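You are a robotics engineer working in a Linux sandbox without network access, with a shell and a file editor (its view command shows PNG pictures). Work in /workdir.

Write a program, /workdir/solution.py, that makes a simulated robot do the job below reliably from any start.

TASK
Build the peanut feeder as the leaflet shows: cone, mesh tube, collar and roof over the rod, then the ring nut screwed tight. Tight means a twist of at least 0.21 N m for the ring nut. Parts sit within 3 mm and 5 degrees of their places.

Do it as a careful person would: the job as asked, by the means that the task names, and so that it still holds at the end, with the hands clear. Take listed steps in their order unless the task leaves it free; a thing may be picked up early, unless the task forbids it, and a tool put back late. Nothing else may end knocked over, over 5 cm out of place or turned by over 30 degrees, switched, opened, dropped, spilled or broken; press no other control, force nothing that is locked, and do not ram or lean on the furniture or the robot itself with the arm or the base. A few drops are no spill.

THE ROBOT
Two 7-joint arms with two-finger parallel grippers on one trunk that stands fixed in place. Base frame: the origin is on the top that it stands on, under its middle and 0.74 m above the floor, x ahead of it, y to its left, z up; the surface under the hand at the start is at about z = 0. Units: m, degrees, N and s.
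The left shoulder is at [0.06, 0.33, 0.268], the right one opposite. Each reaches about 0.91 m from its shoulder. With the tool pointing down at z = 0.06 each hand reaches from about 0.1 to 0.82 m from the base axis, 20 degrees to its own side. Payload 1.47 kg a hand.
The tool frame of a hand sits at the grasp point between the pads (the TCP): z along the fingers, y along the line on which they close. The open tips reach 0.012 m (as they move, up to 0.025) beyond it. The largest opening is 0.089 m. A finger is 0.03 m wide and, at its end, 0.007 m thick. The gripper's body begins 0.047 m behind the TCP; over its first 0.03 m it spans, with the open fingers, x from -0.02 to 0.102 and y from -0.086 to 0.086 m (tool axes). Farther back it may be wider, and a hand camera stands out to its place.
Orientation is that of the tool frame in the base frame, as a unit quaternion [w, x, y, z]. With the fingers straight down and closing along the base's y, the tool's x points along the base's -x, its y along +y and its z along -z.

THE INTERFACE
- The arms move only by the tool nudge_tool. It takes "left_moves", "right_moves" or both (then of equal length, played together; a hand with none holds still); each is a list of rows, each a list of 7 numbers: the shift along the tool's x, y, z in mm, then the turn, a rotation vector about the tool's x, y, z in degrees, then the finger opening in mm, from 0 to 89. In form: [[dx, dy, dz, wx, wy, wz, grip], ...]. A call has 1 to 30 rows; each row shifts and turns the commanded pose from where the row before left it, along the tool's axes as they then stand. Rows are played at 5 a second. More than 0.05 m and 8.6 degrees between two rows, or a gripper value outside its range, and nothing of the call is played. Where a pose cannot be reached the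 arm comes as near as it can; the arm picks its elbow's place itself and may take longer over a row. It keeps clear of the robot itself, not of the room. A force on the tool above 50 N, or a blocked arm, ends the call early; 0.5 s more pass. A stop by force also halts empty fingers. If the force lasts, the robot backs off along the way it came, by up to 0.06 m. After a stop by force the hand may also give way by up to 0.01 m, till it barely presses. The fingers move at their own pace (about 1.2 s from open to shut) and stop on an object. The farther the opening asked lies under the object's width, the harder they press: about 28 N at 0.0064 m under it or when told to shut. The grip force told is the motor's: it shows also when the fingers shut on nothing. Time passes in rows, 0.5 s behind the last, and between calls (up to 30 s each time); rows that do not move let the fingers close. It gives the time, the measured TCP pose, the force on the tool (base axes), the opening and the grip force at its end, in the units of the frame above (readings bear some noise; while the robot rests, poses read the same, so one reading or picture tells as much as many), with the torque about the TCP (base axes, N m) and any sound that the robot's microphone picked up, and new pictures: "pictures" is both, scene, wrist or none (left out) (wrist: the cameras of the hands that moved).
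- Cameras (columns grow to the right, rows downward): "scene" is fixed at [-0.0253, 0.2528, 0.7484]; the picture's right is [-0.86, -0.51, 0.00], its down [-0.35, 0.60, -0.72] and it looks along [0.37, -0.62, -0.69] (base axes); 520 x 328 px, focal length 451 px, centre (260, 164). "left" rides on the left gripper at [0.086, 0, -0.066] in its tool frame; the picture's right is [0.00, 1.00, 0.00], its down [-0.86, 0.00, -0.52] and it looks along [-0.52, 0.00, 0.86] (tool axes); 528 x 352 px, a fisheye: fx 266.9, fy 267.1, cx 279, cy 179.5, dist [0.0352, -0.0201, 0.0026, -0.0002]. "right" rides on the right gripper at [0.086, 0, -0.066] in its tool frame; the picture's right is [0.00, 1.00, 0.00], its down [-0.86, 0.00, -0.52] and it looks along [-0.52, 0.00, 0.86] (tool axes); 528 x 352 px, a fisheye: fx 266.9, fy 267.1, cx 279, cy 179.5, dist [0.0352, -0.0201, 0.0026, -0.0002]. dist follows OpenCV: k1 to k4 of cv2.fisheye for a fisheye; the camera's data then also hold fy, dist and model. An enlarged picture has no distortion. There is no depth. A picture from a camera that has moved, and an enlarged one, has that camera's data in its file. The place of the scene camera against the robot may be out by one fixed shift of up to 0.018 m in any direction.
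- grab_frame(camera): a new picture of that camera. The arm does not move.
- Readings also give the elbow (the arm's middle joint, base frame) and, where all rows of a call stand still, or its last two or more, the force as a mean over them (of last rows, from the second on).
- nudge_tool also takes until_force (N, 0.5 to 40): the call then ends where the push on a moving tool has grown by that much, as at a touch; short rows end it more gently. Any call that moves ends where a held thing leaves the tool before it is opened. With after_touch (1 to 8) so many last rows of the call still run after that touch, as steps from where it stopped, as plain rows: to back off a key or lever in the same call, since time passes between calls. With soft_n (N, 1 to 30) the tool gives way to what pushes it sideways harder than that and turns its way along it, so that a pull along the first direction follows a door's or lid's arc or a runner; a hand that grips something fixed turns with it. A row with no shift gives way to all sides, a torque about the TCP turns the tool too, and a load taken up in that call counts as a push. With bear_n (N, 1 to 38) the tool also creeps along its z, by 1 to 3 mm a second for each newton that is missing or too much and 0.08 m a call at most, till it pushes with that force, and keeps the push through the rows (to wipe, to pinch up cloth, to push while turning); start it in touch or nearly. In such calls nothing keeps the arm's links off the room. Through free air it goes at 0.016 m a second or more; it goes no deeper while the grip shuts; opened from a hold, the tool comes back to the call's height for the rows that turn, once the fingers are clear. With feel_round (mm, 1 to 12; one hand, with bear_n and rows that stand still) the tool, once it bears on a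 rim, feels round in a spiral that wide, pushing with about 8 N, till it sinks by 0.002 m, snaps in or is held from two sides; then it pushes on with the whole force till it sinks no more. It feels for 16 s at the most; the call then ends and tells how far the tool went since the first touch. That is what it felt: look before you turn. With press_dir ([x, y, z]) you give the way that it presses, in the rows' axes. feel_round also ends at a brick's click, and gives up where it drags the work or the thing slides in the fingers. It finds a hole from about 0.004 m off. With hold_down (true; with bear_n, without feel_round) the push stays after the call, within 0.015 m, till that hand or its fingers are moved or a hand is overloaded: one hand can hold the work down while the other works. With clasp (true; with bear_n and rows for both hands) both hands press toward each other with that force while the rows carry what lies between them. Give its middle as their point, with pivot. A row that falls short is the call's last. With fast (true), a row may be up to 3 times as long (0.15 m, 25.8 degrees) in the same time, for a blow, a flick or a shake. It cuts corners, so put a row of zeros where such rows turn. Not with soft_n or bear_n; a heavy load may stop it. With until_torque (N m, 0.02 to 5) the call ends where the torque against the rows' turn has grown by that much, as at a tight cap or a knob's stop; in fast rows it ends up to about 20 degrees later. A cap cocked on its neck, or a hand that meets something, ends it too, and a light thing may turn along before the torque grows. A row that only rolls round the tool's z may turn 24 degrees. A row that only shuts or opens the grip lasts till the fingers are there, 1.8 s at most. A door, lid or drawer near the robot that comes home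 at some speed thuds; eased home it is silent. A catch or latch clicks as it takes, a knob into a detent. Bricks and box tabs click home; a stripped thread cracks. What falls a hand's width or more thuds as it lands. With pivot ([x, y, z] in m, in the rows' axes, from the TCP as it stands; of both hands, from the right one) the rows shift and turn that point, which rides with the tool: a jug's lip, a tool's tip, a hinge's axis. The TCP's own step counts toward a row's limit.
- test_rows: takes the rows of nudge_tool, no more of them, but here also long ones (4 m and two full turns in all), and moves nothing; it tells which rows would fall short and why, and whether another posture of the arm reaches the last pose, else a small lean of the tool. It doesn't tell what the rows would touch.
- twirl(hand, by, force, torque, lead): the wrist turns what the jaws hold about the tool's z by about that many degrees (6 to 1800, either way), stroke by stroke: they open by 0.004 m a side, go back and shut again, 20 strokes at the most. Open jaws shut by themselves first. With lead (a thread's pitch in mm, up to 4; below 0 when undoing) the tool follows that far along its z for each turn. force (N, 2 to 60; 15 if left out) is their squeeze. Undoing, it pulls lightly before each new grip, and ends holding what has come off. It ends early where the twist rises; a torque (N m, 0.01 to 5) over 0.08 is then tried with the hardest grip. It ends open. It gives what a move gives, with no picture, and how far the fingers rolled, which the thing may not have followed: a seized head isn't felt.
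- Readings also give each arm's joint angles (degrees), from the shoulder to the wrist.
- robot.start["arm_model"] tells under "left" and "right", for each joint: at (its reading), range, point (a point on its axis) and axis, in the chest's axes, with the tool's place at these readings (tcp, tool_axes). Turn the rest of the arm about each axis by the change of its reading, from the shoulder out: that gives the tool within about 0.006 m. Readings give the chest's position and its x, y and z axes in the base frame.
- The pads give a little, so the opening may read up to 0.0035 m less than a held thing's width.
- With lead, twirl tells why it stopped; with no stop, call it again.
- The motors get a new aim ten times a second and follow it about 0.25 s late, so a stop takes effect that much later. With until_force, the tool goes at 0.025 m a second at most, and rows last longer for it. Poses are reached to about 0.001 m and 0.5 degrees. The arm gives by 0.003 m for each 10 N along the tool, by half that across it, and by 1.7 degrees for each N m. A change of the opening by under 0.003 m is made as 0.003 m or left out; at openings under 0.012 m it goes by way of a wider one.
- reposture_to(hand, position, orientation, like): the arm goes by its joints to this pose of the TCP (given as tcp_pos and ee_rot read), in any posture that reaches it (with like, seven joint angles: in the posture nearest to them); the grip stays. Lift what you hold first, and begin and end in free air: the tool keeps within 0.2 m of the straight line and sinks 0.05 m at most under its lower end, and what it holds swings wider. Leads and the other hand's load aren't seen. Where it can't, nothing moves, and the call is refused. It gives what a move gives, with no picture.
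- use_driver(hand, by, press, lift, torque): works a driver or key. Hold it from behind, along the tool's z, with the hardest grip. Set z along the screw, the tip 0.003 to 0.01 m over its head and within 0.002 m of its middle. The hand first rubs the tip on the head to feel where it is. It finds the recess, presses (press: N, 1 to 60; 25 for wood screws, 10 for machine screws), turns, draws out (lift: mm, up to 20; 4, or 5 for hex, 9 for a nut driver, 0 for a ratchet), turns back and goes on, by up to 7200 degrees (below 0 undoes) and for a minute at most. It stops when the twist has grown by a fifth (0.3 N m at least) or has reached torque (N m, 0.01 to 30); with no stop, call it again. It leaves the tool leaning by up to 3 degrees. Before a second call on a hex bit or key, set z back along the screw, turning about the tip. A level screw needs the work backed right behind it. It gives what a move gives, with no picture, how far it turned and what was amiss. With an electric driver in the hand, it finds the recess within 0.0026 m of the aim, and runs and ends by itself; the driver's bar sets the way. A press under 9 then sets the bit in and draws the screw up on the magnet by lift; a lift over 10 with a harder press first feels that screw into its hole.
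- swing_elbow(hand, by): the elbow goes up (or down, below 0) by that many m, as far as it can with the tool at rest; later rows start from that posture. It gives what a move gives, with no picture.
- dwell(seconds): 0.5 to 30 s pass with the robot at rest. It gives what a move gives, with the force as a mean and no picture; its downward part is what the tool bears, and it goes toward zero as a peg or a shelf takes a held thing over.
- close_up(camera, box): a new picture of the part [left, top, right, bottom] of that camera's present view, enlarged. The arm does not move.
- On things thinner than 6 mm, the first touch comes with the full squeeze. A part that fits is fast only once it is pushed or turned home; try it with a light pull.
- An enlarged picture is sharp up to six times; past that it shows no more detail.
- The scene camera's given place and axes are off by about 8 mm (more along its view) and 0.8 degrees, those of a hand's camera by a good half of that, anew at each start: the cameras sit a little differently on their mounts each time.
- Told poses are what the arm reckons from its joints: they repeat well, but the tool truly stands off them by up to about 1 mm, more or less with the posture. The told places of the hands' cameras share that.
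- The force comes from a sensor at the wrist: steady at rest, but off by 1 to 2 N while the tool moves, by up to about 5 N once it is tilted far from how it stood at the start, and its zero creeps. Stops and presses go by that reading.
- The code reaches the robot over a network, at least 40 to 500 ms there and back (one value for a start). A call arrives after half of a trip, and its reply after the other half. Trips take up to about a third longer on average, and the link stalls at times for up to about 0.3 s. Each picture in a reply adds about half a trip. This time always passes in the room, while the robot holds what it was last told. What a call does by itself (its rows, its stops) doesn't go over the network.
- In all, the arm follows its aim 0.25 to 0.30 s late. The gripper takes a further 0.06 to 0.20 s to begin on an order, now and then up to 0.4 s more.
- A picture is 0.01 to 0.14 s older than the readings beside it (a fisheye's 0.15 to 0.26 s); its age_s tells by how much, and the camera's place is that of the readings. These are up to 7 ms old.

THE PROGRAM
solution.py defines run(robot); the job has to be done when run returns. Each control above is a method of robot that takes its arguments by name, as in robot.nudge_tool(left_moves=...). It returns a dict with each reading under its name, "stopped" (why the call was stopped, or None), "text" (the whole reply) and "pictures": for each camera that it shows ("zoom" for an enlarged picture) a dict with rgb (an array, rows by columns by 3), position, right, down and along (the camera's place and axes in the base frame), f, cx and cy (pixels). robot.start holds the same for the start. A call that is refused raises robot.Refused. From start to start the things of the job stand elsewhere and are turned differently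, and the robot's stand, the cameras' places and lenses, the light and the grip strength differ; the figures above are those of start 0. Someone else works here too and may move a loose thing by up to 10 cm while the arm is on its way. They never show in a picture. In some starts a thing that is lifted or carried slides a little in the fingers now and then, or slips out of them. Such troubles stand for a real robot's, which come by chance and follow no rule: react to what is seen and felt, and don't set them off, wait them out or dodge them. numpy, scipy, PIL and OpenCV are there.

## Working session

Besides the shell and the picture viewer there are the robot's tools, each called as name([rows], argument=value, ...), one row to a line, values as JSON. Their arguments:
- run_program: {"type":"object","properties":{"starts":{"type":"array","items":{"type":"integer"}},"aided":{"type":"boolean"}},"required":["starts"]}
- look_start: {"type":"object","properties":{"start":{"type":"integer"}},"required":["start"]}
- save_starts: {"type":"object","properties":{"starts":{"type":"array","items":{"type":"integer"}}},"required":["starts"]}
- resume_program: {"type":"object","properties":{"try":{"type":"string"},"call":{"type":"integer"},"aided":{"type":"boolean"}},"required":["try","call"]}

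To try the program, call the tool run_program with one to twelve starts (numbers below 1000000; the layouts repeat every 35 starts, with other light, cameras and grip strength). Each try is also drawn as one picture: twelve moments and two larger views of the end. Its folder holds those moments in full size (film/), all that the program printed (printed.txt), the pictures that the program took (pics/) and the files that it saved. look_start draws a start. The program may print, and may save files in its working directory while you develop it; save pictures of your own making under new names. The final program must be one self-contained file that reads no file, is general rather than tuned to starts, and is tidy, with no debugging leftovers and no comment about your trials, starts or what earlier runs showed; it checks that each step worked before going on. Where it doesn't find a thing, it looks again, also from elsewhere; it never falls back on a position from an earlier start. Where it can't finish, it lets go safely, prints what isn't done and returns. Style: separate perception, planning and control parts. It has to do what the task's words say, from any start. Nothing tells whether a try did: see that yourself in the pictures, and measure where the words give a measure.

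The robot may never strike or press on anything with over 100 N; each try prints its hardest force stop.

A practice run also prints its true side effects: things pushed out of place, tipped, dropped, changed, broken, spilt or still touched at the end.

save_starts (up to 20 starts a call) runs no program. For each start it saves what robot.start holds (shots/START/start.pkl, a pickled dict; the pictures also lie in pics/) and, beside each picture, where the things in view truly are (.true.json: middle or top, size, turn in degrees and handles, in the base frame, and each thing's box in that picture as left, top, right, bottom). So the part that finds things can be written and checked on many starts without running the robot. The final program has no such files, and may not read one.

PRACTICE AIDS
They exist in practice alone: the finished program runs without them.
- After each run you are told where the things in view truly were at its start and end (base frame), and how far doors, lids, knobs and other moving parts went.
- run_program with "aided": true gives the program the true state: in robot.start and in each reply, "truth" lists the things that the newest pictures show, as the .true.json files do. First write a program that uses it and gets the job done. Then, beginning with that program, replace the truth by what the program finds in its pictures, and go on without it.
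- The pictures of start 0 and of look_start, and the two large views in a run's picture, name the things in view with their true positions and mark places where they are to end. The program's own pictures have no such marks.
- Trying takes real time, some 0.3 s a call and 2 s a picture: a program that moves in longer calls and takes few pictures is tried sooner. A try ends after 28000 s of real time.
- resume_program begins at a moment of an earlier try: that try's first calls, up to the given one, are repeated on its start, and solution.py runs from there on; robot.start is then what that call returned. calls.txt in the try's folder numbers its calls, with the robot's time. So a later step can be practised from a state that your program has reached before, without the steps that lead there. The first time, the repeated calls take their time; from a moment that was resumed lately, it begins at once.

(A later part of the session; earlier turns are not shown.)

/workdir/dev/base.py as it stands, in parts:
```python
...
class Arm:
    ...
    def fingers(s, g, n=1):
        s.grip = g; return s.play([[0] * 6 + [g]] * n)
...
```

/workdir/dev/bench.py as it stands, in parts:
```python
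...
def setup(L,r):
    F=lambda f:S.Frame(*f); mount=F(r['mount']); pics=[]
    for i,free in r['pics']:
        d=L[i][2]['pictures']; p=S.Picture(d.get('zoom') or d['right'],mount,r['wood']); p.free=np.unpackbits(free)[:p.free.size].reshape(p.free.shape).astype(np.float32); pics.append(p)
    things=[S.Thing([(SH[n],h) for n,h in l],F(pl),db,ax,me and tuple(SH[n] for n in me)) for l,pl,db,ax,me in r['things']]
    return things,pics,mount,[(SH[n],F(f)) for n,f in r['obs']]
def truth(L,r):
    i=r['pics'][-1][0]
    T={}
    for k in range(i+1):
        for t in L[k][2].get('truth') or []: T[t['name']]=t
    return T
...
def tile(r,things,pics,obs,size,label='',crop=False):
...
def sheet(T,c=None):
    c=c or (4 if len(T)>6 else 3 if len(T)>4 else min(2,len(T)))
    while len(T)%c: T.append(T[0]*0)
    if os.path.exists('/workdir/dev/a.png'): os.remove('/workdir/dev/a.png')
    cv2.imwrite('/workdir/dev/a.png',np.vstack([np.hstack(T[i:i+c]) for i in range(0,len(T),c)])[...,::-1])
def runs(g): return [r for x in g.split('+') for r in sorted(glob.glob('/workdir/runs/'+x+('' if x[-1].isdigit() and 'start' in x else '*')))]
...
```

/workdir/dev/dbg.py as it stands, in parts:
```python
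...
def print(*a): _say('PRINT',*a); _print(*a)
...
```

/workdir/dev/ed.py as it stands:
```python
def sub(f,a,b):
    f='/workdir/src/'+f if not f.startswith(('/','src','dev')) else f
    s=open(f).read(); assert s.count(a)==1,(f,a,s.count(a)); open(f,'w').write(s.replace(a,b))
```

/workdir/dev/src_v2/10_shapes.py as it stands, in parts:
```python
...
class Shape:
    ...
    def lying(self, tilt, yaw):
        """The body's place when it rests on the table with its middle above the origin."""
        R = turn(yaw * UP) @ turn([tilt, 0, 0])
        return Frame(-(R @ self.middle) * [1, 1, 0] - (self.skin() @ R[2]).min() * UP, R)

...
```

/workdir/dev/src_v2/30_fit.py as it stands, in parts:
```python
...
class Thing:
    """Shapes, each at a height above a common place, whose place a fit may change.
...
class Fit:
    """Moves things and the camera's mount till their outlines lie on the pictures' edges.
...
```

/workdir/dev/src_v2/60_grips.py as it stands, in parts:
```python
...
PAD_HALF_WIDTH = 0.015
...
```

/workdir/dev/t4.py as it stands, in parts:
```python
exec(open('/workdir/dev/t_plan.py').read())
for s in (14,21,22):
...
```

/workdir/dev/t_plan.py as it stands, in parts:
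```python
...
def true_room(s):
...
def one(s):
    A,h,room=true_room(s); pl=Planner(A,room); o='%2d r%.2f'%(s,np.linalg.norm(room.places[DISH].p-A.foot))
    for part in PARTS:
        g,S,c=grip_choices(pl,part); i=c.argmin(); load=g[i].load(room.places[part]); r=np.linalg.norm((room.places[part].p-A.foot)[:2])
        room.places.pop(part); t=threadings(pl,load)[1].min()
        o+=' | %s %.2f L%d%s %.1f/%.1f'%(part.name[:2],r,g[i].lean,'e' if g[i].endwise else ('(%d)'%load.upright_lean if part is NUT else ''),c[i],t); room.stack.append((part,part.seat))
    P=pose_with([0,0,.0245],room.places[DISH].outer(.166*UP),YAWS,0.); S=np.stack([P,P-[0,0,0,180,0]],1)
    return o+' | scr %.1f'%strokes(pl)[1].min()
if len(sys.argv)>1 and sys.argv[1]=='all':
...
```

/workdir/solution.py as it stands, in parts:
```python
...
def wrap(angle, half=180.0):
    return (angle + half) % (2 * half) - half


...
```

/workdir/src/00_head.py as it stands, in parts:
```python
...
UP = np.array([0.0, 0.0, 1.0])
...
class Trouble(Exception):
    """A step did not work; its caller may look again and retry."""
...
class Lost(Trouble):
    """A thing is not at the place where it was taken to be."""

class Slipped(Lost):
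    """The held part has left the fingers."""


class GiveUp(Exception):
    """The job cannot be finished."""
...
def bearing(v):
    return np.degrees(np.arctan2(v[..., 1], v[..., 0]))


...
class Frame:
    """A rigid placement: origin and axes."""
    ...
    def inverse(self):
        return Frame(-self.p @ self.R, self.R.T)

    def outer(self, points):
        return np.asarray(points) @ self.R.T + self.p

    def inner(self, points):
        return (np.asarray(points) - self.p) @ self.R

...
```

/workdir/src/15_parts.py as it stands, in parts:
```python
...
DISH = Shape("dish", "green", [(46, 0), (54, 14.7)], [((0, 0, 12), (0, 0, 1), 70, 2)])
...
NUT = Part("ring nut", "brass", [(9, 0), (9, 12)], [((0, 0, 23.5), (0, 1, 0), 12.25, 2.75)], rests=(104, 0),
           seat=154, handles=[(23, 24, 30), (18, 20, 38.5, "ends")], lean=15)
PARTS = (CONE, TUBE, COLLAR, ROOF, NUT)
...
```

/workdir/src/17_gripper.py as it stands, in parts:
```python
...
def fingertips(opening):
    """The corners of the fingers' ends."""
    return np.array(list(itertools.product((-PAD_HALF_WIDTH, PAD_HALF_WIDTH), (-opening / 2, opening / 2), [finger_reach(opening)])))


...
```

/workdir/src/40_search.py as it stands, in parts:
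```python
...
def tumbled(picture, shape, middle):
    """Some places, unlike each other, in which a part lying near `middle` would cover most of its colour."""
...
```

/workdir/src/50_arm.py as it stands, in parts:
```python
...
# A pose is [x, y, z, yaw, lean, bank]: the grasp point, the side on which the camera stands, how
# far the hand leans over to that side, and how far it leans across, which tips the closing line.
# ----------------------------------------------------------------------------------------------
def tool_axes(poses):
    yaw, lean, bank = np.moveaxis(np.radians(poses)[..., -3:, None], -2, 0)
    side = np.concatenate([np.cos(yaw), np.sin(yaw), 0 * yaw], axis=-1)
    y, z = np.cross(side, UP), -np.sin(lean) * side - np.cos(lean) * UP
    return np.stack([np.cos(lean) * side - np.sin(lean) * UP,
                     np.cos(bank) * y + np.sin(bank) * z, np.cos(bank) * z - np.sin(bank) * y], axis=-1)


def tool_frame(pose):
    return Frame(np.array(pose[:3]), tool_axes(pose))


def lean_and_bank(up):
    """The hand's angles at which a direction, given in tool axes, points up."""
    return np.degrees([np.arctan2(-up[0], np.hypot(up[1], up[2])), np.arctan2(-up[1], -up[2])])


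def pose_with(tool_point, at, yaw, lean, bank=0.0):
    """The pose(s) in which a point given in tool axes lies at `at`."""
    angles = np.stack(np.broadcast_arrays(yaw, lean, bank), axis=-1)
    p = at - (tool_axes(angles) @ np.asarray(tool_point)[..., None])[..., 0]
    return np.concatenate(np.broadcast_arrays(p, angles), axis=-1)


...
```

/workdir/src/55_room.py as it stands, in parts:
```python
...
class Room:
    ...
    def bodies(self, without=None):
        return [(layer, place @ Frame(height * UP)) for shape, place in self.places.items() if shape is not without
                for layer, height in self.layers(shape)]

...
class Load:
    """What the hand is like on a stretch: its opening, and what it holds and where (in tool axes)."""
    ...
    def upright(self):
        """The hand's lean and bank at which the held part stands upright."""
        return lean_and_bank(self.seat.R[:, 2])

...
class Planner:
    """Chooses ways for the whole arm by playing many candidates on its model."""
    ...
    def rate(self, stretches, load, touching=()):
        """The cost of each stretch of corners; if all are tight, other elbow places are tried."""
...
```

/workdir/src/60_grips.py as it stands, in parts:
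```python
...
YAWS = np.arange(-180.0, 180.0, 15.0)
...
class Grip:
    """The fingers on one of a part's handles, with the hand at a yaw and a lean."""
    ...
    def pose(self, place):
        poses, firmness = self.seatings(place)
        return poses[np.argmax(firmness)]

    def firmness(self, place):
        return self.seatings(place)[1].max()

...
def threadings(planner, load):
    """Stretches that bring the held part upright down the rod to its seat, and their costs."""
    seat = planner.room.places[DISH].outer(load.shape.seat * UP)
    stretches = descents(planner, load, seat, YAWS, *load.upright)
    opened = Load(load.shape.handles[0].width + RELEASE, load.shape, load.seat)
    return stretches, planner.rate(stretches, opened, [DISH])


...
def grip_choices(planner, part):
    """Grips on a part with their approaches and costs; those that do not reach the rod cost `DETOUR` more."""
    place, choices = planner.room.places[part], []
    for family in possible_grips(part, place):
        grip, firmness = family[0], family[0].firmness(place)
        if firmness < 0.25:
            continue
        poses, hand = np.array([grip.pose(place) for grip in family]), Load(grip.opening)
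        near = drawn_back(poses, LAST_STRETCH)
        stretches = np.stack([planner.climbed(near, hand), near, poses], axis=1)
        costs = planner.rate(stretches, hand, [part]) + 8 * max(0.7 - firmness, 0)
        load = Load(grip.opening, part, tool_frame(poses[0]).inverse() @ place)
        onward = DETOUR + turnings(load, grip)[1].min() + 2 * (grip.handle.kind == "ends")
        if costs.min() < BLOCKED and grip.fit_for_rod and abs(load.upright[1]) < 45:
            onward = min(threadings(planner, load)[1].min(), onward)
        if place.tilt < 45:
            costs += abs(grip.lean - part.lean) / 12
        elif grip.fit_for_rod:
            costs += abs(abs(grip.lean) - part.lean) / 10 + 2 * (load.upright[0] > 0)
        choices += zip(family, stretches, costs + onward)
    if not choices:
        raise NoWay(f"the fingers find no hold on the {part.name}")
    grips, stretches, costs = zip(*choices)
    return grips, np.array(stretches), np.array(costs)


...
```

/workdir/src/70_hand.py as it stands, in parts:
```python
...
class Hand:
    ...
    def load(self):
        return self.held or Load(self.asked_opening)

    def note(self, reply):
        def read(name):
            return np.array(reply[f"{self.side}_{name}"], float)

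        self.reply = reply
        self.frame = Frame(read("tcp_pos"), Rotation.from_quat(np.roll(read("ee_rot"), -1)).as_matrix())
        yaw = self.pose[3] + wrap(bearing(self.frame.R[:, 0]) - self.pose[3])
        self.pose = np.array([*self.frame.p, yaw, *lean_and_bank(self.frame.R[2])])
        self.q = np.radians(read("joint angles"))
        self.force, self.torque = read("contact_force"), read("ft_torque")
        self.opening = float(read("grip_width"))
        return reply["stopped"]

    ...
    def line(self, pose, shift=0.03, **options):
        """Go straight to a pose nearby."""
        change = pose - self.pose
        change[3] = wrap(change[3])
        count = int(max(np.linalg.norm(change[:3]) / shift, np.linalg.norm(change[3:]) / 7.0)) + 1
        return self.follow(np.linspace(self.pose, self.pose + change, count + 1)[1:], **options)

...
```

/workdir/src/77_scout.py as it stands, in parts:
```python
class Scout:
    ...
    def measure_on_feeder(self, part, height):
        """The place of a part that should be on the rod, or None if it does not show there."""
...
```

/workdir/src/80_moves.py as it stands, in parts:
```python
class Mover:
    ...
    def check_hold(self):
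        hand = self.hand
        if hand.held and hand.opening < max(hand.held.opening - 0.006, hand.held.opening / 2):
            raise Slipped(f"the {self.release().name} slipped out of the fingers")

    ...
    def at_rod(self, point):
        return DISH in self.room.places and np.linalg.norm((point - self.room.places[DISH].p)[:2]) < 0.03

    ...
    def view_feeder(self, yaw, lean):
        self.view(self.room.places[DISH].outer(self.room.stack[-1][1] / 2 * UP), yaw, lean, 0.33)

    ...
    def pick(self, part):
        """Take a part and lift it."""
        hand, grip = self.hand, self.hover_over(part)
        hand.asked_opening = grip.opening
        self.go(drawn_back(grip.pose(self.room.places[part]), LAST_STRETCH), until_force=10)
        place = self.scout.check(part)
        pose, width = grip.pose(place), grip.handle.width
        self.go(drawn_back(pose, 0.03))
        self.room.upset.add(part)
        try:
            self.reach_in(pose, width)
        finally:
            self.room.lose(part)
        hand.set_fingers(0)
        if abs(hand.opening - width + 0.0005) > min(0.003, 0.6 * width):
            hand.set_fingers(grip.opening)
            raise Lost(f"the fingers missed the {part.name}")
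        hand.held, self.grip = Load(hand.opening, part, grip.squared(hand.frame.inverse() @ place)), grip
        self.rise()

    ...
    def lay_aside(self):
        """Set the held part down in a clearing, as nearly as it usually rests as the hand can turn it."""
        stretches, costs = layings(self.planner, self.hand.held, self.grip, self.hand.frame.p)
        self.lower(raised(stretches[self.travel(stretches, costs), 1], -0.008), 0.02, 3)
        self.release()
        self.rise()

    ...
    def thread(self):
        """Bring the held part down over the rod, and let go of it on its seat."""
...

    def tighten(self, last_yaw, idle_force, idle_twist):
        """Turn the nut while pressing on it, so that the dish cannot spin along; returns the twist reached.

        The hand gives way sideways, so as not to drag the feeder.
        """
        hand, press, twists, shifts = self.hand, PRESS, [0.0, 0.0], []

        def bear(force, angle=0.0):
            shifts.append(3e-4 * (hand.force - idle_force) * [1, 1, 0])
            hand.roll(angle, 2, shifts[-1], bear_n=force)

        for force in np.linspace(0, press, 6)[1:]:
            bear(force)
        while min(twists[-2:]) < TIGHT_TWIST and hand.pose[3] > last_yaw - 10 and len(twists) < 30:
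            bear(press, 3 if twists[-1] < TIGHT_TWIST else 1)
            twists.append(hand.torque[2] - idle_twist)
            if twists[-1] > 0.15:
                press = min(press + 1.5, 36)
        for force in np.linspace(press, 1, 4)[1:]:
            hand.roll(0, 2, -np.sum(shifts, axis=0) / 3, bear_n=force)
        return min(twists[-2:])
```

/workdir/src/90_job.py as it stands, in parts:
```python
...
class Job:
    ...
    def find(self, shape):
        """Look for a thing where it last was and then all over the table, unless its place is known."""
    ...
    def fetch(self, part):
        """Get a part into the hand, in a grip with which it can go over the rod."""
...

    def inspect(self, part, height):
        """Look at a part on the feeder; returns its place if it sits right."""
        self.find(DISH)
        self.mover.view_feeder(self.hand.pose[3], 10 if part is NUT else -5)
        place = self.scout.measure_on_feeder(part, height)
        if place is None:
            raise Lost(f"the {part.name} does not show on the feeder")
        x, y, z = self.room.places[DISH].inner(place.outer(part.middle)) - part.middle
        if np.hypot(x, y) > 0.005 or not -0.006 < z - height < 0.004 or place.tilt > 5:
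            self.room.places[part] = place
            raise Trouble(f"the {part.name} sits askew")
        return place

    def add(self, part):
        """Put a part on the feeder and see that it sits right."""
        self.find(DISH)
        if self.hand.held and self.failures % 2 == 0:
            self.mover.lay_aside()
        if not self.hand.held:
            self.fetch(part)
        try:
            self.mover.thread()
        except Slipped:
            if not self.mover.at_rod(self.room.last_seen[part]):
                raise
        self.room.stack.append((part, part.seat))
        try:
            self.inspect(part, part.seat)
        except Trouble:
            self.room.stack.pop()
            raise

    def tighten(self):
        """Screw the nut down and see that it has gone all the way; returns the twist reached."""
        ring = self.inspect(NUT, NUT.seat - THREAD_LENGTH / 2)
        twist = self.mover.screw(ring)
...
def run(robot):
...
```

```bash
cd /workdir/dev; cat > /tmp/e.py <<'EOF'
from ed import sub
s=open('/workdir/src/90_job.py').read()
a=s.index('    def inspect('); b=s.index('    def tighten(')
s=s[:a]+'''    def inspect(self, part, height):
        """Look at a part on the feeder, from more than one side if need be; returns its place if it sits right."""
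        self.find(DISH)
        for side in (0, 70, -140):
            self.mover.view_feeder(self.hand.pose[3] + side, 10 if part is NUT else -5)
            place = self.scout.measure_on_feeder(part, height)
            if place:
                x, y, z = self.room.places[DISH].inner(place.outer(part.middle)) - part.middle
                if np.hypot(x, y) < 0.005 and -0.006 < z - height < 0.004 and place.tilt < 5:
                    return place
        if not place:
            raise Lost(f"the {part.name} does not show on the feeder")
        self.room.places[part] = place
        raise Trouble(f"the {part.name} sits askew")

    def add(self, part):
        """Put a part on the feeder and see that it sits right; one that left the fingers at the rod may be on it."""
        self.find(DISH)
        if self.hand.held and self.failures % 2 == 0:
            self.mover.lay_aside()
        try:
            if not self.hand.held:
                self.fetch(part)
            self.mover.thread()
        except Trouble:
            if self.hand.held or part in self.room.places or not self.mover.at_rod(self.room.last_seen[part]):
                raise
        self.room.stack.append((part, part.seat))
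        try:
            self.inspect(part, part.seat)
        except Trouble:
            self.room.stack.pop()
            raise

'''+s[b:]
open('/workdir/src/90_job.py','w').write(s)
sub('00_head.py','''

class Slipped(Lost):
    """The held part has left the fingers."""
''','')
sub('80_moves.py','raise Slipped(','raise Lost(')
s=open('t_plan.py').read()
s=s.replace("load=g[i].load(room.places[part])","P0=room.places[part]; load=Load(g[i].opening,part,tool_frame(g[i].pose(P0)).inverse()@P0)").replace("'e' if g[i].endwise else ('(%d)'%load.upright_lean","'e' if not g[i].fit_for_rod else ('(%d)'%load.upright[0]")
s=s.replace("    P=pose_with([0,0,.0245],room.places[DISH].outer(.166*UP),YAWS,0.); S=np.stack([P,P-[0,0,0,180,0]],1)\n","")
open('t_plan.py','w').write(s)
EOF
PYTHONPATH=. python3 /tmp/e.py; cd ..; bash dev/build.sh; cat dev/lib.py | head; cat > dev/t_grip.py <<'EOF'
import glob,types,sys,numpy as np
def ld(d,n):
    S=types.ModuleType(n); sys.modules[n]=S; exec(''.join(open(f).read() for f in sorted(glob.glob(d+'/*.py'))),S.__dict__); return S
N,O=ld('/workdir/src','N'),ld('/workdir/dev/src_v2','O')
for k in range(5):
    pn,po=N.PARTS[k],O.PARTS[k]
    for lean in ((0,10,20,35,50,-30) if k<4 else (-45,-15,0,15,45)):
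        pl=pn.lying(pn.rests[0],0); tw=90 if k==4 else 0
        g=N.Grip(pn,pn.handles[0],tw,lean); a=g.pose(pl); b=O.Grip(po,tw,lean).pose(O.Frame(pl.p,pl.R))
        print(pn.name,lean,(1000*a[:3]).round(1),(1000*b[:3]).round(1),'firm %.2f'%g.firmness(pl),'tip %.1f'%(1000*N.tool_frame(a).outer(N.fingertips(g.handle.width))[:,2].min()))
pl=N.NUT.lying(104,0)
for lean in (-30,0,30):
    g=N.Grip(N.NUT,N.NUT.handles[1],0,lean); print('ends',lean,(1000*g.pose(pl)[:3]).round(1),(1000*O.Grip(O.NUT,0,lean,True).pose(O.Frame(pl.p,pl.R))[:3]).round(1),g.firmness(pl))
EOF
python3 dev/t_grip.py
```

```text
import glob,pickle,json,sys,time
sys.path.insert(0,'/workdir/dev')
from mont import mont
for _f in sorted(glob.glob('/workdir/src/*.py')): exec(compile(open(_f).read(),_f,'exec'))
np.set_printoptions(precision=4,suppress=True,linewidth=170)
def gam(i,g=.6): return (255*(i/255.)**g).astype(np.uint8)[...,::-1].copy()
cone 0 [-0.   0.  43.5] [ 0.   0.  46.5] firm 0.85 tip 18.5
cone 10 [ 2.9  0.  43.2] [ 4.3  0.  46.1] firm 0.85 tip 16.0
cone 20 [ 6.   0.  43.4] [ 8.6  0.  45. ] firm 0.81 tip 14.8
cone 35 [ 3.2  0.  47.3] [14.3  0.  42. ] firm 0.75 tip 18.2
cone 50 [ 8.4  0.  45.8] [12.7  0.  45.2] firm 0.75 tip 18.2
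cone -30 [-2.3  0.  47. ] [-12.5   0.   43.2] firm 0.76 tip 17.9
mesh tube 0 [ -0.    0.  109.4] [  0.    0.  111.4] firm 0.95 tip 88.0
mesh tube 10 [  1.3   0.  109.3] [  3.7   0.  111.1] firm 0.95 tip 85.6
mesh tube 20 [  2.5   0.  109. ] [  7.3   0.  110.1] firm 0.96 tip 83.7
mesh tube 35 [  4.2   0.  108.1] [ 12.3   0.  107.5] firm 0.97 tip 81.9
mesh tube 50 [  5.7   0.  106.8] [ 16.4   0.  103.8] firm 0.98 tip 81.5
mesh tube -30 [ -3.7   0.  108.4] [-10.7   0.  108.5] firm 0.96 tip 82.4
collar 0 [-0.  0. 38.] [ 0.   0.  40.5] firm 0.74 tip 13.0
collar 10 [-5.4  0.  40.3] [ 3.4  0.  40.3] firm 0.60 tip 13.0
collar 20 [-3.5  0.  41.6] [ 1.   0.  41.7] firm 0.57 tip 12.9
collar 35 [ 2.7  0.  42.1] [ 5.3  0.  42.3] firm 0.59 tip 13.0
collar 50 [ 8.6  0.  40.6] [11.4  0.  40.8] firm 0.59 tip 13.0
collar -30 [-0.7  0.  42.3] [-3.8  0.  42.2] firm 0.57 tip 13.1
roof 0 [-0.   0.  45.8] [ 0.   0.  47.8] firm 0.79 tip 21.0
roof 10 [ 3.   0.  46.1] [ 4.3  0.  47.5] firm 0.76 tip 19.0
roof 20 [-0.3  0.  48.6] [ 5.7  0.  47.4] firm 0.68 tip 20.2
roof 35 [ 3.4  0.  49.6] [ 5.2  0.  49.6] firm 0.69 tip 20.6
roof 50 [ 9.   0.  48.3] [11.3  0.  48.2] firm 0.70 tip 20.9
roof -30 [-0.5  0.  49.9] [-3.8  0.  49.5] firm 0.66 tip 20.9
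ring nut -45 [ -0.  -11.3  28.7] [ -0.  -11.2  28.5] firm 0.61 tip 0.6
ring nut -15 [ 0.  -0.8 28.2] [ 0.  -2.  28.2] firm 0.65 tip 0.5
ring nut 0 [-0.  -4.1 25.1] [ 0.  -4.1 26.9] firm 0.78 tip 0.5
ring nut 15 [-0.  -7.5 28.2] [-0.  -6.2 28.2] firm 0.65 tip 0.5
ring nut 45 [ 0.   3.1 28.7] [ 0.   2.9 28.5] firm 0.61 tip 0.6
ends -30 [ 0.   0.2 29. ] [ 0.1  0.  28.8] 0.3937482904638632
ends 0 [-0.   0.2 24.5] [ 0.   0.  25.3] 0.5245462766947299
ends 30 [-0.   0.2 29. ] [-0.1  0.  28.8] 0.3937482904638632
```

```bash
cd /workdir/dev; python3 -c "
from ed import sub
sub('60_grips.py','np.minimum(PAD_HALF_WIDTH - np.abs(local[..., 0]), tip','np.minimum(0.6 * (PAD_HALF_WIDTH - np.abs(local[..., 0])), tip')
"; cd ..; python3 dev/t_grip.py | grep -E "cone 35|tube 20|collar 10|roof 10|nut 15|nut 0|ends"; OMP_NUM_THREADS=1 OPENBLAS_NUM_THREADS=1 python3 dev/t_plan.py all 2>&1 | tail -40
```

```text
cone 35 [ 6.3  0.  46.4] [14.3  0.  42. ] firm 0.66 tip 17.3
mesh tube 20 [  2.5   0.  109. ] [  7.3   0.  110.1] firm 0.92 tip 83.7
collar 10 [ 0.7  0.  40.2] [ 3.4  0.  40.3] firm 0.56 tip 13.0
roof 10 [ 2.   0.  46.2] [ 4.3  0.  47.5] firm 0.76 tip 19.2
ring nut 0 [-0.  -4.1 25.1] [ 0.  -4.1 26.9] firm 0.78 tip 0.5
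ring nut 15 [-0.  -7.5 28.2] [-0.  -6.2 28.2] firm 0.62 tip 0.5
ends -30 [ 0.   0.2 29. ] [ 0.1  0.  28.8] 0.35064837167011087
ends 0 [-0.   0.2 24.5] [ 0.   0.  25.3] 0.5245462766947299
ends 30 [-0.   0.2 29. ] [-0.1  0.  28.8] 0.35064837167010837
 0 r0.23 | co 0.28 L42 1.1/0.0 | me 0.38 L20 0.0/0.0 | co 0.25 L10 1.1/0.0 | ro 0.36 L10 0.4/0.0 | ri 0.30 L15(-89) 0.4/0.0 | scr 0.0
 1 r0.24 | co 0.34 L42 1.1/0.0 | me 0.20 L20 0.0/0.0 | co 0.10 L35 6.5/0.0 | ro 0.45 L0 0.4/0.0 | ri 0.39 L15(-89) 0.4/0.0 | scr 0.0
 2 r0.35 | co 0.27 L42 1.1/0.0 | me 0.32 L20 0.0/0.0 | co 0.16 L28 3.3/0.0 | ro 0.46 L0 0.4/0.0 | ri 0.32 L15(-89) 2.7/0.0 | scr 0.0
 3 r0.19 | co 0.33 L42 1.3/0.0 | me 0.32 L20 0.0/0.0 | co 0.38 L10 2.6/0.1 | ro 0.37 L10 0.4/0.0 | ri 0.29 L15(61) 16.0/307.9 | scr 1.2
 4 r0.30 | co 0.38 L42 1.1/0.0 | me 0.28 L20 0.0/0.0 | co 0.18 L20 2.8/0.0 | ro 0.32 L0 0.4/0.0 | ri 0.38 L15(-89) 0.5/0.0 | scr 0.0
 5 r0.35 | co 0.25 L42 1.1/0.0 | me 0.37 L20 0.0/0.0 | co 0.46 L0 0.8/0.0 | ro 0.15 L28 2.9/0.0 | ri 0.42 L15(-89) 1.5/0.0 | scr 0.0
 6 r0.27 | co 0.40 L42 1.1/0.0 | me 0.24 L20 0.0/0.0 | co 0.19 L20 3.2/0.0 | ro 0.33 L0 0.4/0.0 | ri 0.26 L-15(-61) 16.0/304.8 | scr 0.0
 7 r0.24 | co 0.28 L42 1.1/0.0 | me 0.44 L20 0.0/0.0 | co 0.18 L20 2.8/0.0 | ro 0.39 L10 0.4/0.0 | ri 0.16 L-35(-41) 16.9/307.1 | scr 0.0
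 8 r0.32 | co 0.26 L42 1.1/0.0 | me 0.33 L20 0.0/0.0 | co 0.23 L10 1.4/0.0 | ro 0.39 L0 0.4/0.0 | ri 0.53 L-45(-31) 19.9/307.1 | scr 0.0
 9 r0.30 | co 0.46 L42 1.1/0.0 | me 0.43 L20 0.0/0.0 | co 0.12 L35 4.2/0.0 | ro 0.29 L10 0.4/0.0 | ri 0.42 L15(-89) 4.8/1.1 | scr 0.4
10 r0.35 | co 0.25 L42 1.1/0.0 | me 0.45 L20 0.0/0.0 | co 0.18 L20 2.8/0.0 | ro 0.33 L0 0.4/0.0 | ri 0.23 L0(-76) 15.2/2.9 | scr 0.0
11 r0.36 | co 0.39 L42 1.1/0.0 | me 0.31 L20 0.0/0.0 | co 0.22 L10 1.8/0.0 | ro 0.36 L10 0.9/0.0 | ri 0.20 L-15(-61) 14.8/304.8 | scr 0.0
12 r0.29 | co 0.66 L42 4.6/0.0 | me 0.37 L20 0.0/0.0 | co 0.20 L20 2.5/0.0 | ro 0.32 L10 0.4/0.0 | ri 0.18 L25(51) 16.8/308.1 | scr 1.1
13 r0.33 | co 0.22 L42 1.1/0.0 | me 0.32 L20 0.0/0.0 | co 0.14 L35 3.9/0.0 | ro 0.20 L20 1.8/0.0 | ri 0.33 L15(-89) 2.2/0.0 | scr 0.0
14 r0.43 | co 0.38 L42 1.1/0.0 | me 0.20 L20 0.0/0.0 | co 0.28 L10 1.3/0.3 | ro 0.15 L28 4.5/1.6 | ri 0.35 L15(-89) 0.4/0.0 | scr 2.5
15 r0.19 | co 0.38 L42 1.1/0.0 | me 0.28 L20 0.0/0.0 | co 0.50 L10 1.2/0.1 | ro 0.33 L10 0.4/0.0 | ri 0.21 L15(-89) 0.4/0.0 | scr 0.1
16 r0.30 | co 0.16 L42 1.1/0.0 | me 0.43 L20 0.0/0.0 | co 0.14 L35 3.9/0.0 | ro 0.48 L0 0.4/0.0 | ri 0.30 L15(-89) 0.4/0.0 | scr 0.0
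17 r0.16 | co 0.15 L42 1.1/0.0 | me 0.37 L20 0.1/0.1 | co 0.30 L10 1.9/0.8 | ro 0.44 L10 0.7/0.3 | ri 0.36 L15(-89) 1.3/0.7 | scr 0.6
18 r0.35 | co 0.16 L42 1.1/0.0 | me 0.27 L20 0.0/0.0 | co 0.28 L0 1.0/0.0 | ro 0.43 L0 0.4/0.0 | ri 0.31 L15(-89) 0.4/0.0 | scr 0.0
19 r0.37 | co 0.36 L42 1.1/0.0 | me 0.22 L20 0.0/0.0 | co 0.12 L35 4.2/0.0 | ro 0.31 L0 0.4/0.0 | ri 0.13 L35(-69) 5.2/0.0 | scr 0.0
20 r0.35 | co 0.20 L42 1.1/0.0 | me 0.33 L20 0.0/0.0 | co 0.46 L0 0.8/0.0 | ro 0.18 L20 2.0/0.0 | ri 0.49 L15(-89) 0.4/0.0 | scr 0.0
21 r0.18 | co 0.34 L42 1.2/0.0 | me 0.39 L28 0.9/0.2 | co 0.26 L10 2.5/1.4 | ro 0.39 L10 1.3/0.9 | ri 0.39 L15(-89) 0.4/0.0 | scr 1.6
22 r0.16 | co 0.37 L35 6.5/2.7 | me 0.36 L20 1.0/1.0 | co 0.42 L10 2.6/1.5 | ro 0.33 L10 1.7/1.2 | ri 0.13 L-60e 20.5/307.0 | scr 305.6
23 r0.17 | co 0.50 L42 1.1/0.0 | me 0.39 L20 0.0/0.0 | co 0.17 L35 4.5/0.0 | ro 0.39 L10 0.6/0.2 | ri 0.27 L-15(-61) 13.2/304.7 | scr 0.4
24 r0.30 | co 0.45 L42 2.5/0.0 | me 0.37 L20 0.0/0.0 | co 0.28 L20 2.8/0.0 | ro 0.23 L10 1.1/0.0 | ri 0.31 L15(-89) 0.4/0.0 | scr 0.5
25 r0.33 | co 0.48 L42 1.1/0.0 | me 0.46 L20 0.0/0.0 | co 0.19 L20 2.5/0.0 | ro 0.21 L10 1.6/0.0 | ri 0.40 L15(-89) 0.5/0.1 | scr 0.0
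26 r0.22 | co 0.32 L42 1.1/0.0 | me 0.44 L20 0.0/0.0 | co 0.18 L20 2.8/0.0 | ro 0.40 L10 0.4/0.0 | ri 0.47 L15(-89) 0.9/0.0 | scr 0.0
27 r0.30 | co 0.09 L42 2.9/0.0 | me 0.23 L20 0.0/0.0 | co 0.17 L28 3.3/0.0 | ro 0.22 L10 1.1/0.0 | ri 0.53 L15(61) 14.6/307.6 | scr 0.0
28 r0.35 | co 0.19 L42 1.1/0.0 | me 0.34 L20 0.0/0.0 | co 0.39 L10 1.2/0.0 | ro 0.41 L0 0.4/0.0 | ri 0.29 L15(-89) 0.4/0.0 | scr 0.0
29 r0.44 | co 0.37 L42 1.1/0.0 | me 0.55 L20 0.0/0.0 | co 0.27 L10 1.1/0.0 | ro 0.28 L10 0.4/0.0 | ri 0.15 L45(-59) 8.6/0.0 | scr 0.0
30 r0.26 | co 0.20 L42 1.1/0.0 | me 0.32 L20 0.0/0.0 | co 0.14 L28 3.9/0.0 | ro 0.34 L0 0.4/0.0 | ri 0.23 L-15(-61) 14.1/304.8 | scr 0.0
31 r0.33 | co 0.13 L42 1.1/0.0 | me 0.32 L20 0.0/0.0 | co 0.28 L0 0.9/0.0 | ro 0.49 L0 0.4/0.0 | ri 0.20 L15(-89) 0.7/0.0 | scr 0.0
32 r0.37 | co 0.42 L42 1.1/0.0 | me 0.20 L20 0.0/0.0 | co 0.39 L0 0.8/0.0 | ro 0.19 L20 1.8/0.0 | ri 0.49 L15(-89) 0.4/0.0 | scr 0.0
33 r0.35 | co 0.30 L42 1.1/0.0 | me 0.40 L20 0.0/0.0 | co 0.15 L28 3.5/0.0 | ro 0.35 L0 0.4/0.0 | ri 0.20 L-15(89) 5.0/0.0 | scr 0.0
34 r0.18 | co 0.28 L42 1.1/0.0 | me 0.17 L20 0.0/0.0 | co 0.36 L10 1.3/0.2 | ro 0.29 L10 0.4/0.0 | ri 0.45 L35e 19.4/307.0 | scr 0.2
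299.4160273075104
```

```bash
cd /workdir; cat > dev/t_why.py <<'EOF'
import sys; A_=sys.argv[1:]; sys.argv=sys.argv[:1]
exec(open('/workdir/dev/t_plan.py').read())
def why(pl,S,load,touch):
    rec={}
    f=pl.slacks
    def g(q,poses,load,touching=()):
        r=f(q,poses,load,touching)
        for k,v in r.items(): rec[k]=min(rec.get(k,1),v.min())
        return r
    pl.slacks=g; import builtins; E=globals()['ELBOW_OFFSETS']; globals()['ELBOW_OFFSETS']=(); c=pl.rate(S[None],load,touch); globals()['ELBOW_OFFSETS']=E; del pl.slacks
    return {k:round(1000*v) for k,v in rec.items() if v<.02}
if __name__=='__main__':
  for s in map(int,A_):
    A,h,room=true_room(s); pl=Planner(A,room)
    for p in PARTS[:4]: room.places.pop(p); room.stack.append((p,p.seat))
    g,S,c=grip_choices(pl,NUT); P0=room.places[NUT]; print(s,P0.p.round(3),round(bearing(P0.R[:,2])),'wall',room.right_wall,'dish',room.places[DISH].p.round(3))
    for i in range(len(g)):
        load=Load(g[i].opening,NUT,tool_frame(g[i].pose(P0)).inverse()@P0)
        if g[i].fit_for_rod and abs(load.upright[0])>72 and abs(g[i].lean)<30: print('  ',g[i].lean,round(load.upright[0]),'%.1f'%c[i],'thr %.1f'%threadings(pl,load)[1].min(),why(pl,S[i],Load(g[i].opening),[NUT]))
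EOF
OMP_NUM_THREADS=1 python3 dev/t_why.py 6 10 23 27 30
```

```text
6 [ 0.317 -0.322  0.012] 177 wall -0.587500000000011 dish [ 0.299 -0.196  0.   ]
   -25 79 323.1 thr 0.0 {'hand and column': 1, 'hand and upper arm': 2, 'joints': -31}
   -15 89 322.0 thr 0.0 {'hand and parts': 6, 'hand and column': -1, 'hand and upper arm': -2, 'joints': -35}
   -8 84 320.1 thr 0.0 {'hand and parts': 3, 'joints': -12}
   0 76 19.3 thr 0.6 {'hand and parts': 1, 'joints': 6}
   0 -76 319.1 thr 2.5 {'arm and furniture': -28, 'hand and parts': 1, 'joints': 9}
   8 -84 319.0 thr 1.1 {'arm and furniture': -49}
   15 -89 320.7 thr 0.0 {'arm and furniture': -65, 'hand and column': 8, 'hand and upper arm': 12, 'joints': 8}
   25 -79 323.3 thr 0.0 {'arm and furniture': -81, 'hand and column': -34, 'hand and upper arm': -20, 'joints': -30}
10 [ 0.238 -0.478  0.012] -81 wall -0.6425000000000098 dish [ 0.391 -0.22   0.   ]
   -25 79 330.3 thr 0.0 {'arm and furniture': -103, 'hand and furniture': -48}
   -15 89 320.8 thr 0.0 {'arm and furniture': -23, 'hand and furniture': 4}
   -8 84 15.2 thr 0.0 {}
   0 76 17.0 thr 0.6 {'joints': 15}
   0 -76 15.2 thr 2.9 {'joints': 14}
   8 -84 317.6 thr 1.8 {'hand and furniture': -7}
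   15 -89 320.2 thr 0.0 {'arm and furniture': -23, 'hand and furniture': -37}
   25 -79 328.3 thr 0.0 {'arm and furniture': -102, 'hand and furniture': -81}
23 [ 0.268 -0.508  0.012] -110 wall -0.6475000000000097 dish [ 0.228 -0.303  0.   ]
   -25 79 331.7 thr 0.0 {'arm and furniture': -117, 'hand and furniture': -64}
   -15 89 322.6 thr 0.0 {'arm and furniture': -41, 'hand and furniture': -15}
   -8 84 17.2 thr 0.0 {'arm and furniture': 10, 'hand and furniture': 18}
   0 76 15.6 thr 0.6 {}
   0 -76 16.6 thr 0.4 {'hand and furniture': 5}
   8 -84 319.4 thr 0.4 {'arm and furniture': 10, 'hand and furniture': -25}
   15 -89 321.8 thr 0.2 {'arm and furniture': -41, 'hand and furniture': -53}
   25 -79 329.7 thr 0.0 {'arm and furniture': -117, 'hand and furniture': -96}
27 [ 0.402 -0.731  0.012] -101 wall -0.8425000000000056 dish [ 0.277 -0.544  0.   ]
   -25 79 335.4 thr 0.0 {'arm and furniture': -154, 'hand and furniture': -100}
   -15 89 326.0 thr 0.0 {'arm and furniture': -75, 'hand and furniture': -49}
   -8 84 321.1 thr 0.0 {'arm and furniture': -22, 'hand and furniture': -14}
   0 76 16.4 thr 0.9 {}
   0 -76 320.3 thr 0.1 {'hand and furniture': -28}
   8 -84 322.9 thr 0.1 {'arm and furniture': -22, 'hand and furniture': -59}
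   15 -89 325.4 thr 0.0 {'arm and furniture': -75, 'hand and furniture': -89}
   25 -79 333.4 thr 0.0 {'arm and furniture': -154, 'hand and furniture': -133}
30 [ 0.169 -0.534  0.012] 92 wall -0.6925000000000088 dish [ 0.313 -0.396  0.   ]
   -25 79 325.4 thr 0.0 {'hand and column': 3, 'hand and upper arm': -29, 'joints': -53}
   -15 89 321.5 thr 0.0 {'arm and furniture': -26, 'hand and upper arm': 4, 'joints': -30}
   -8 84 321.3 thr 0.0 {'arm and furniture': -5, 'hand and column': 12, 'hand and upper arm': 14, 'joints': -24}
   0 76 20.3 thr 0.6 {'joints': -8}
   0 -76 18.3 thr 0.1 {'joints': -5}
   8 -84 318.7 thr 0.1 {'joints': -18}
   15 -89 320.1 thr 0.2 {'hand and column': 1, 'hand and upper arm': -4, 'joints': -37}
   25 -79 323.1 thr 0.0 {'hand and column': 11, 'hand and upper arm': -24, 'joints': -51}
```

```bash
cd /workdir/dev; cat > /tmp/e.py <<'EOF'
from ed import sub
sub('50_arm.py','''    y, z = np.cross(side, UP), -np.sin(lean) * side - np.cos(lean) * UP
    return np.stack([np.cos(lean) * side - np.sin(lean) * UP,
                     np.cos(bank) * y + np.sin(bank) * z, np.cos(bank) * z - np.sin(bank) * y], axis=-1)
''','''    closing = np.cos(bank) * np.cross(side, UP) - np.sin(bank) * UP
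    down = np.cross(side, closing)
    return np.stack([np.cos(lean) * side + np.sin(lean) * down, closing, np.cos(lean) * down - np.sin(lean) * side], axis=-1)
''')
sub('50_arm.py','np.degrees([np.arctan2(-up[0], np.hypot(up[1], up[2])), np.arctan2(-up[1], -up[2])])','np.degrees([np.arctan2(-up[0], -up[2]), np.arctan2(-up[1], np.hypot(up[0], up[2]))])')
sub('50_arm.py','far the hand leans over to that side, and how far it leans across, which tips the closing line.','far the hand leans over to that side, and how far the line on which the fingers close is tipped.')
sub('70_hand.py','wrap(bearing(self.frame.R[:, 0]) - self.pose[3])','wrap(bearing(self.frame.R[:, 1]) + 90 - self.pose[3])')
sub('60_grips.py',' and abs(load.upright[1]) < 45:',':')
EOF
PYTHONPATH=. python3 /tmp/e.py; cd ..; bash dev/build.sh; python3 -c "
import solution as S,numpy as np
for a in ([30,-95,10],[200,20,-30],[0,0,0]):
    R=S.tool_axes(np.array(a,float)); print(a,S.bearing(R[:,1])+90,S.lean_and_bank(R[2]),np.linalg.det(R))
print(S.tool_axes(np.array([180.,0,0])))"; OMP_NUM_THREADS=1 python3 dev/t_plan.py all 3 6 7 8 10 11 12 22 23 27 30 34 | cut -c1-9,110-
```

```text
[30, -95, 10] 29.999999999999993 [-95.  10.] 1.0
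[200, 20, -30] 200.0 [ 20. -30.] 1.0000000000000002
[0, 0, 0] 0.0 [-0. -0.] 1.0
[[-1.  0.  0.]
 [ 0.  1.  0.]
 [ 0. -0. -1.]]
 3 r0.19 5(119) 16.0/308.0 | scr 1.2
 6 r0.27 (-112) 4.6/0.6 | scr 0.0
 7 r0.24 35(-139) 16.9/307.0 | scr 0.0
 8 r0.32 5(-149) 19.9/307.1 | scr 0.0
10 r0.35 (96) 3.0/0.0 | scr 0.0
11 r0.36 15(-119) 14.8/304.8 | scr 0.0
12 r0.29 5(129) 16.8/307.6 | scr 1.1
22 r0.16 60e 20.5/307.3 | scr 305.6
23 r0.17 8(-112) 2.9/0.5 | scr 0.4
27 r0.30 (104) 5.0/0.6 | scr 0.0
30 r0.26 (-112) 3.1/0.1 | scr 0.0
34 r0.18 5e 19.4/307.1 | scr 0.2
117.54707
```

```bash
cd /workdir/dev; cat > t_tum.py <<'EOF'
import sys; from bench import *
T=[]
for a in sys.argv[1:]:
    g,ids=a.split(':'); run=runs(g)[-1]; L,F=load(run); ids=[int(x) for x in ids.split(',')]
    for r in {r['idx']:r for r in F if r['idx'] in ids}.values():
        things,pics,mount,obs=setup(L,r); sh,pl=things[0].bodies()[0]; t0=time.time()
        P=S.tumbled(pics[0],sh,pl.outer(sh.middle)); t1=time.time(); res=[]
        for p in P:
            th=S.Thing([(sh,-sh.height/2)],p@S.Frame(sh.middle),(.006,.006,.001,4,4,12)); f=S.Fit([th],pics,mount,r['cert'],obs).run(.006); res.append((f.score,th,p))
        tr=truth(L,r).get(TN[sh.name]); b=max(res,key=lambda x:x[0])
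        print(a[:10],r['idx'],sh.name,'true tilt',tr and tr['tilt'],'err',err(truth(L,r),b[1])[0].round(1),'%.1f+%.1fs'%(t1-t0,time.time()-t1)); print('    ',' '.join('%d>%d:%.2f/%.2f'%(p.tilt,th.place.tilt,s,th.match) for s,th,p in res))
        S.Fit([b[1]],pics,mount,r['cert'],obs).run(.002); T.append(tile(r,[b[1]],pics,obs,400,g))
sheet(T)
EOF
OMP_NUM_THREADS=1 python3 t_tum.py 023_start4:145,148,151,171,176 022_start4:64,67,71 023_start3:107,111
```

```text
023_start4 145 roof true tilt 142 err [ 0.6 -0.9  0.7] 1.9+1.0s
     142>141:0.61/0.89 142>143:0.06/0.12 45>47:0.11/0.28 142>141:0.07/0.14 45>48:0.10/0.33 180>178:0.04/0.08 141>143:0.04/0.09 29>29:0.04/0.07
023_start4 148 roof true tilt 142 err [ 0.1 -0.3  0.6] 1.7+1.1s
     142>141:0.68/0.93 142>133:0.49/0.75 45>47:0.24/0.51 45>40:0.41/0.80 142>143:0.10/0.16 29>35:0.21/0.54 0>0:0.05/0.11 180>178:0.14/0.24
023_start4 151 roof true tilt 142 err [2.2 0.2 0.6] 1.8+1.0s
     142>141:0.57/0.91 142>134:0.52/0.80 45>45:0.34/0.71 135>136:0.23/0.47 45>43:0.21/0.43 29>29:0.16/0.45 165>163:0.14/0.28 119>125:0.14/0.30
023_start4 171 roof true tilt 142 err [0.4 0.3 0.4] 1.7+1.1s
     142>141:0.65/0.91 141>143:0.55/0.81 45>39:0.24/0.63 29>34:0.33/0.65 142>140:0.10/0.16 180>178:0.18/0.30 45>43:0.11/0.18 0>0:0.07/0.13
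023_start4 176 roof true tilt 142 err [ 0.4 -2.   0.4] 2.9+1.3s
     142>141:0.53/0.90 89>91:0.12/0.27 135>135:0.04/0.07 75>75:0.03/0.06 105>104:0.04/0.10 75>74:0.05/0.12 165>165:0.01/0.04 59>59:0.03/0.07
022_start4 64 cone true tilt 113 err [ 2.1 -4.2  1.6] 1.1+1.7s
     113>112:0.61/0.98 59>61:0.31/0.67 113>113:0.12/0.28 113>116:0.09/0.24 75>74:0.08/0.24 75>74:0.06/0.15 135>134:0.07/0.22 135>135:0.11/0.25
022_start4 67 cone true tilt 113 err [ 2.9 -1.3  1.6] 1.4+1.5s
     113>112:0.62/0.94 135>129:0.30/0.79 89>89:0.07/0.21 89>88:0.07/0.25 59>61:0.09/0.27 59>59:0.07/0.23 113>112:0.05/0.09 113>111:0.04/0.12
022_start4 71 cone true tilt 113 err [0.9 0.7 1.7] 1.6+1.5s
     113>112:0.53/0.93 89>86:0.27/0.75 45>46:0.07/0.22 89>93:0.05/0.17 75>78:0.24/0.57 105>105:0.10/0.23 135>133:0.08/0.22 135>128:0.10/0.31
023_start3 107 collar true tilt 7 err [-1.8 -1.3 -2.1] 1.3+1.6s
     0>6:0.63/0.93 180>178:0.33/0.88 147>153:0.24/0.89 147>157:0.17/0.74 147>155:0.12/0.71 29>26:0.30/0.77 29>23:0.28/0.76 147>154:0.10/0.53
023_start3 111 collar true tilt 7 err [-2.   1.1 -1. ] 1.2+1.6s
     180>179:0.25/0.82 0>7:0.46/0.77 147>147:0.07/0.20 147>148:0.07/0.30 89>91:0.18/0.46 147>147:0.15/0.43 89>91:0.15/0.45 89>86:0.20/0.50
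```

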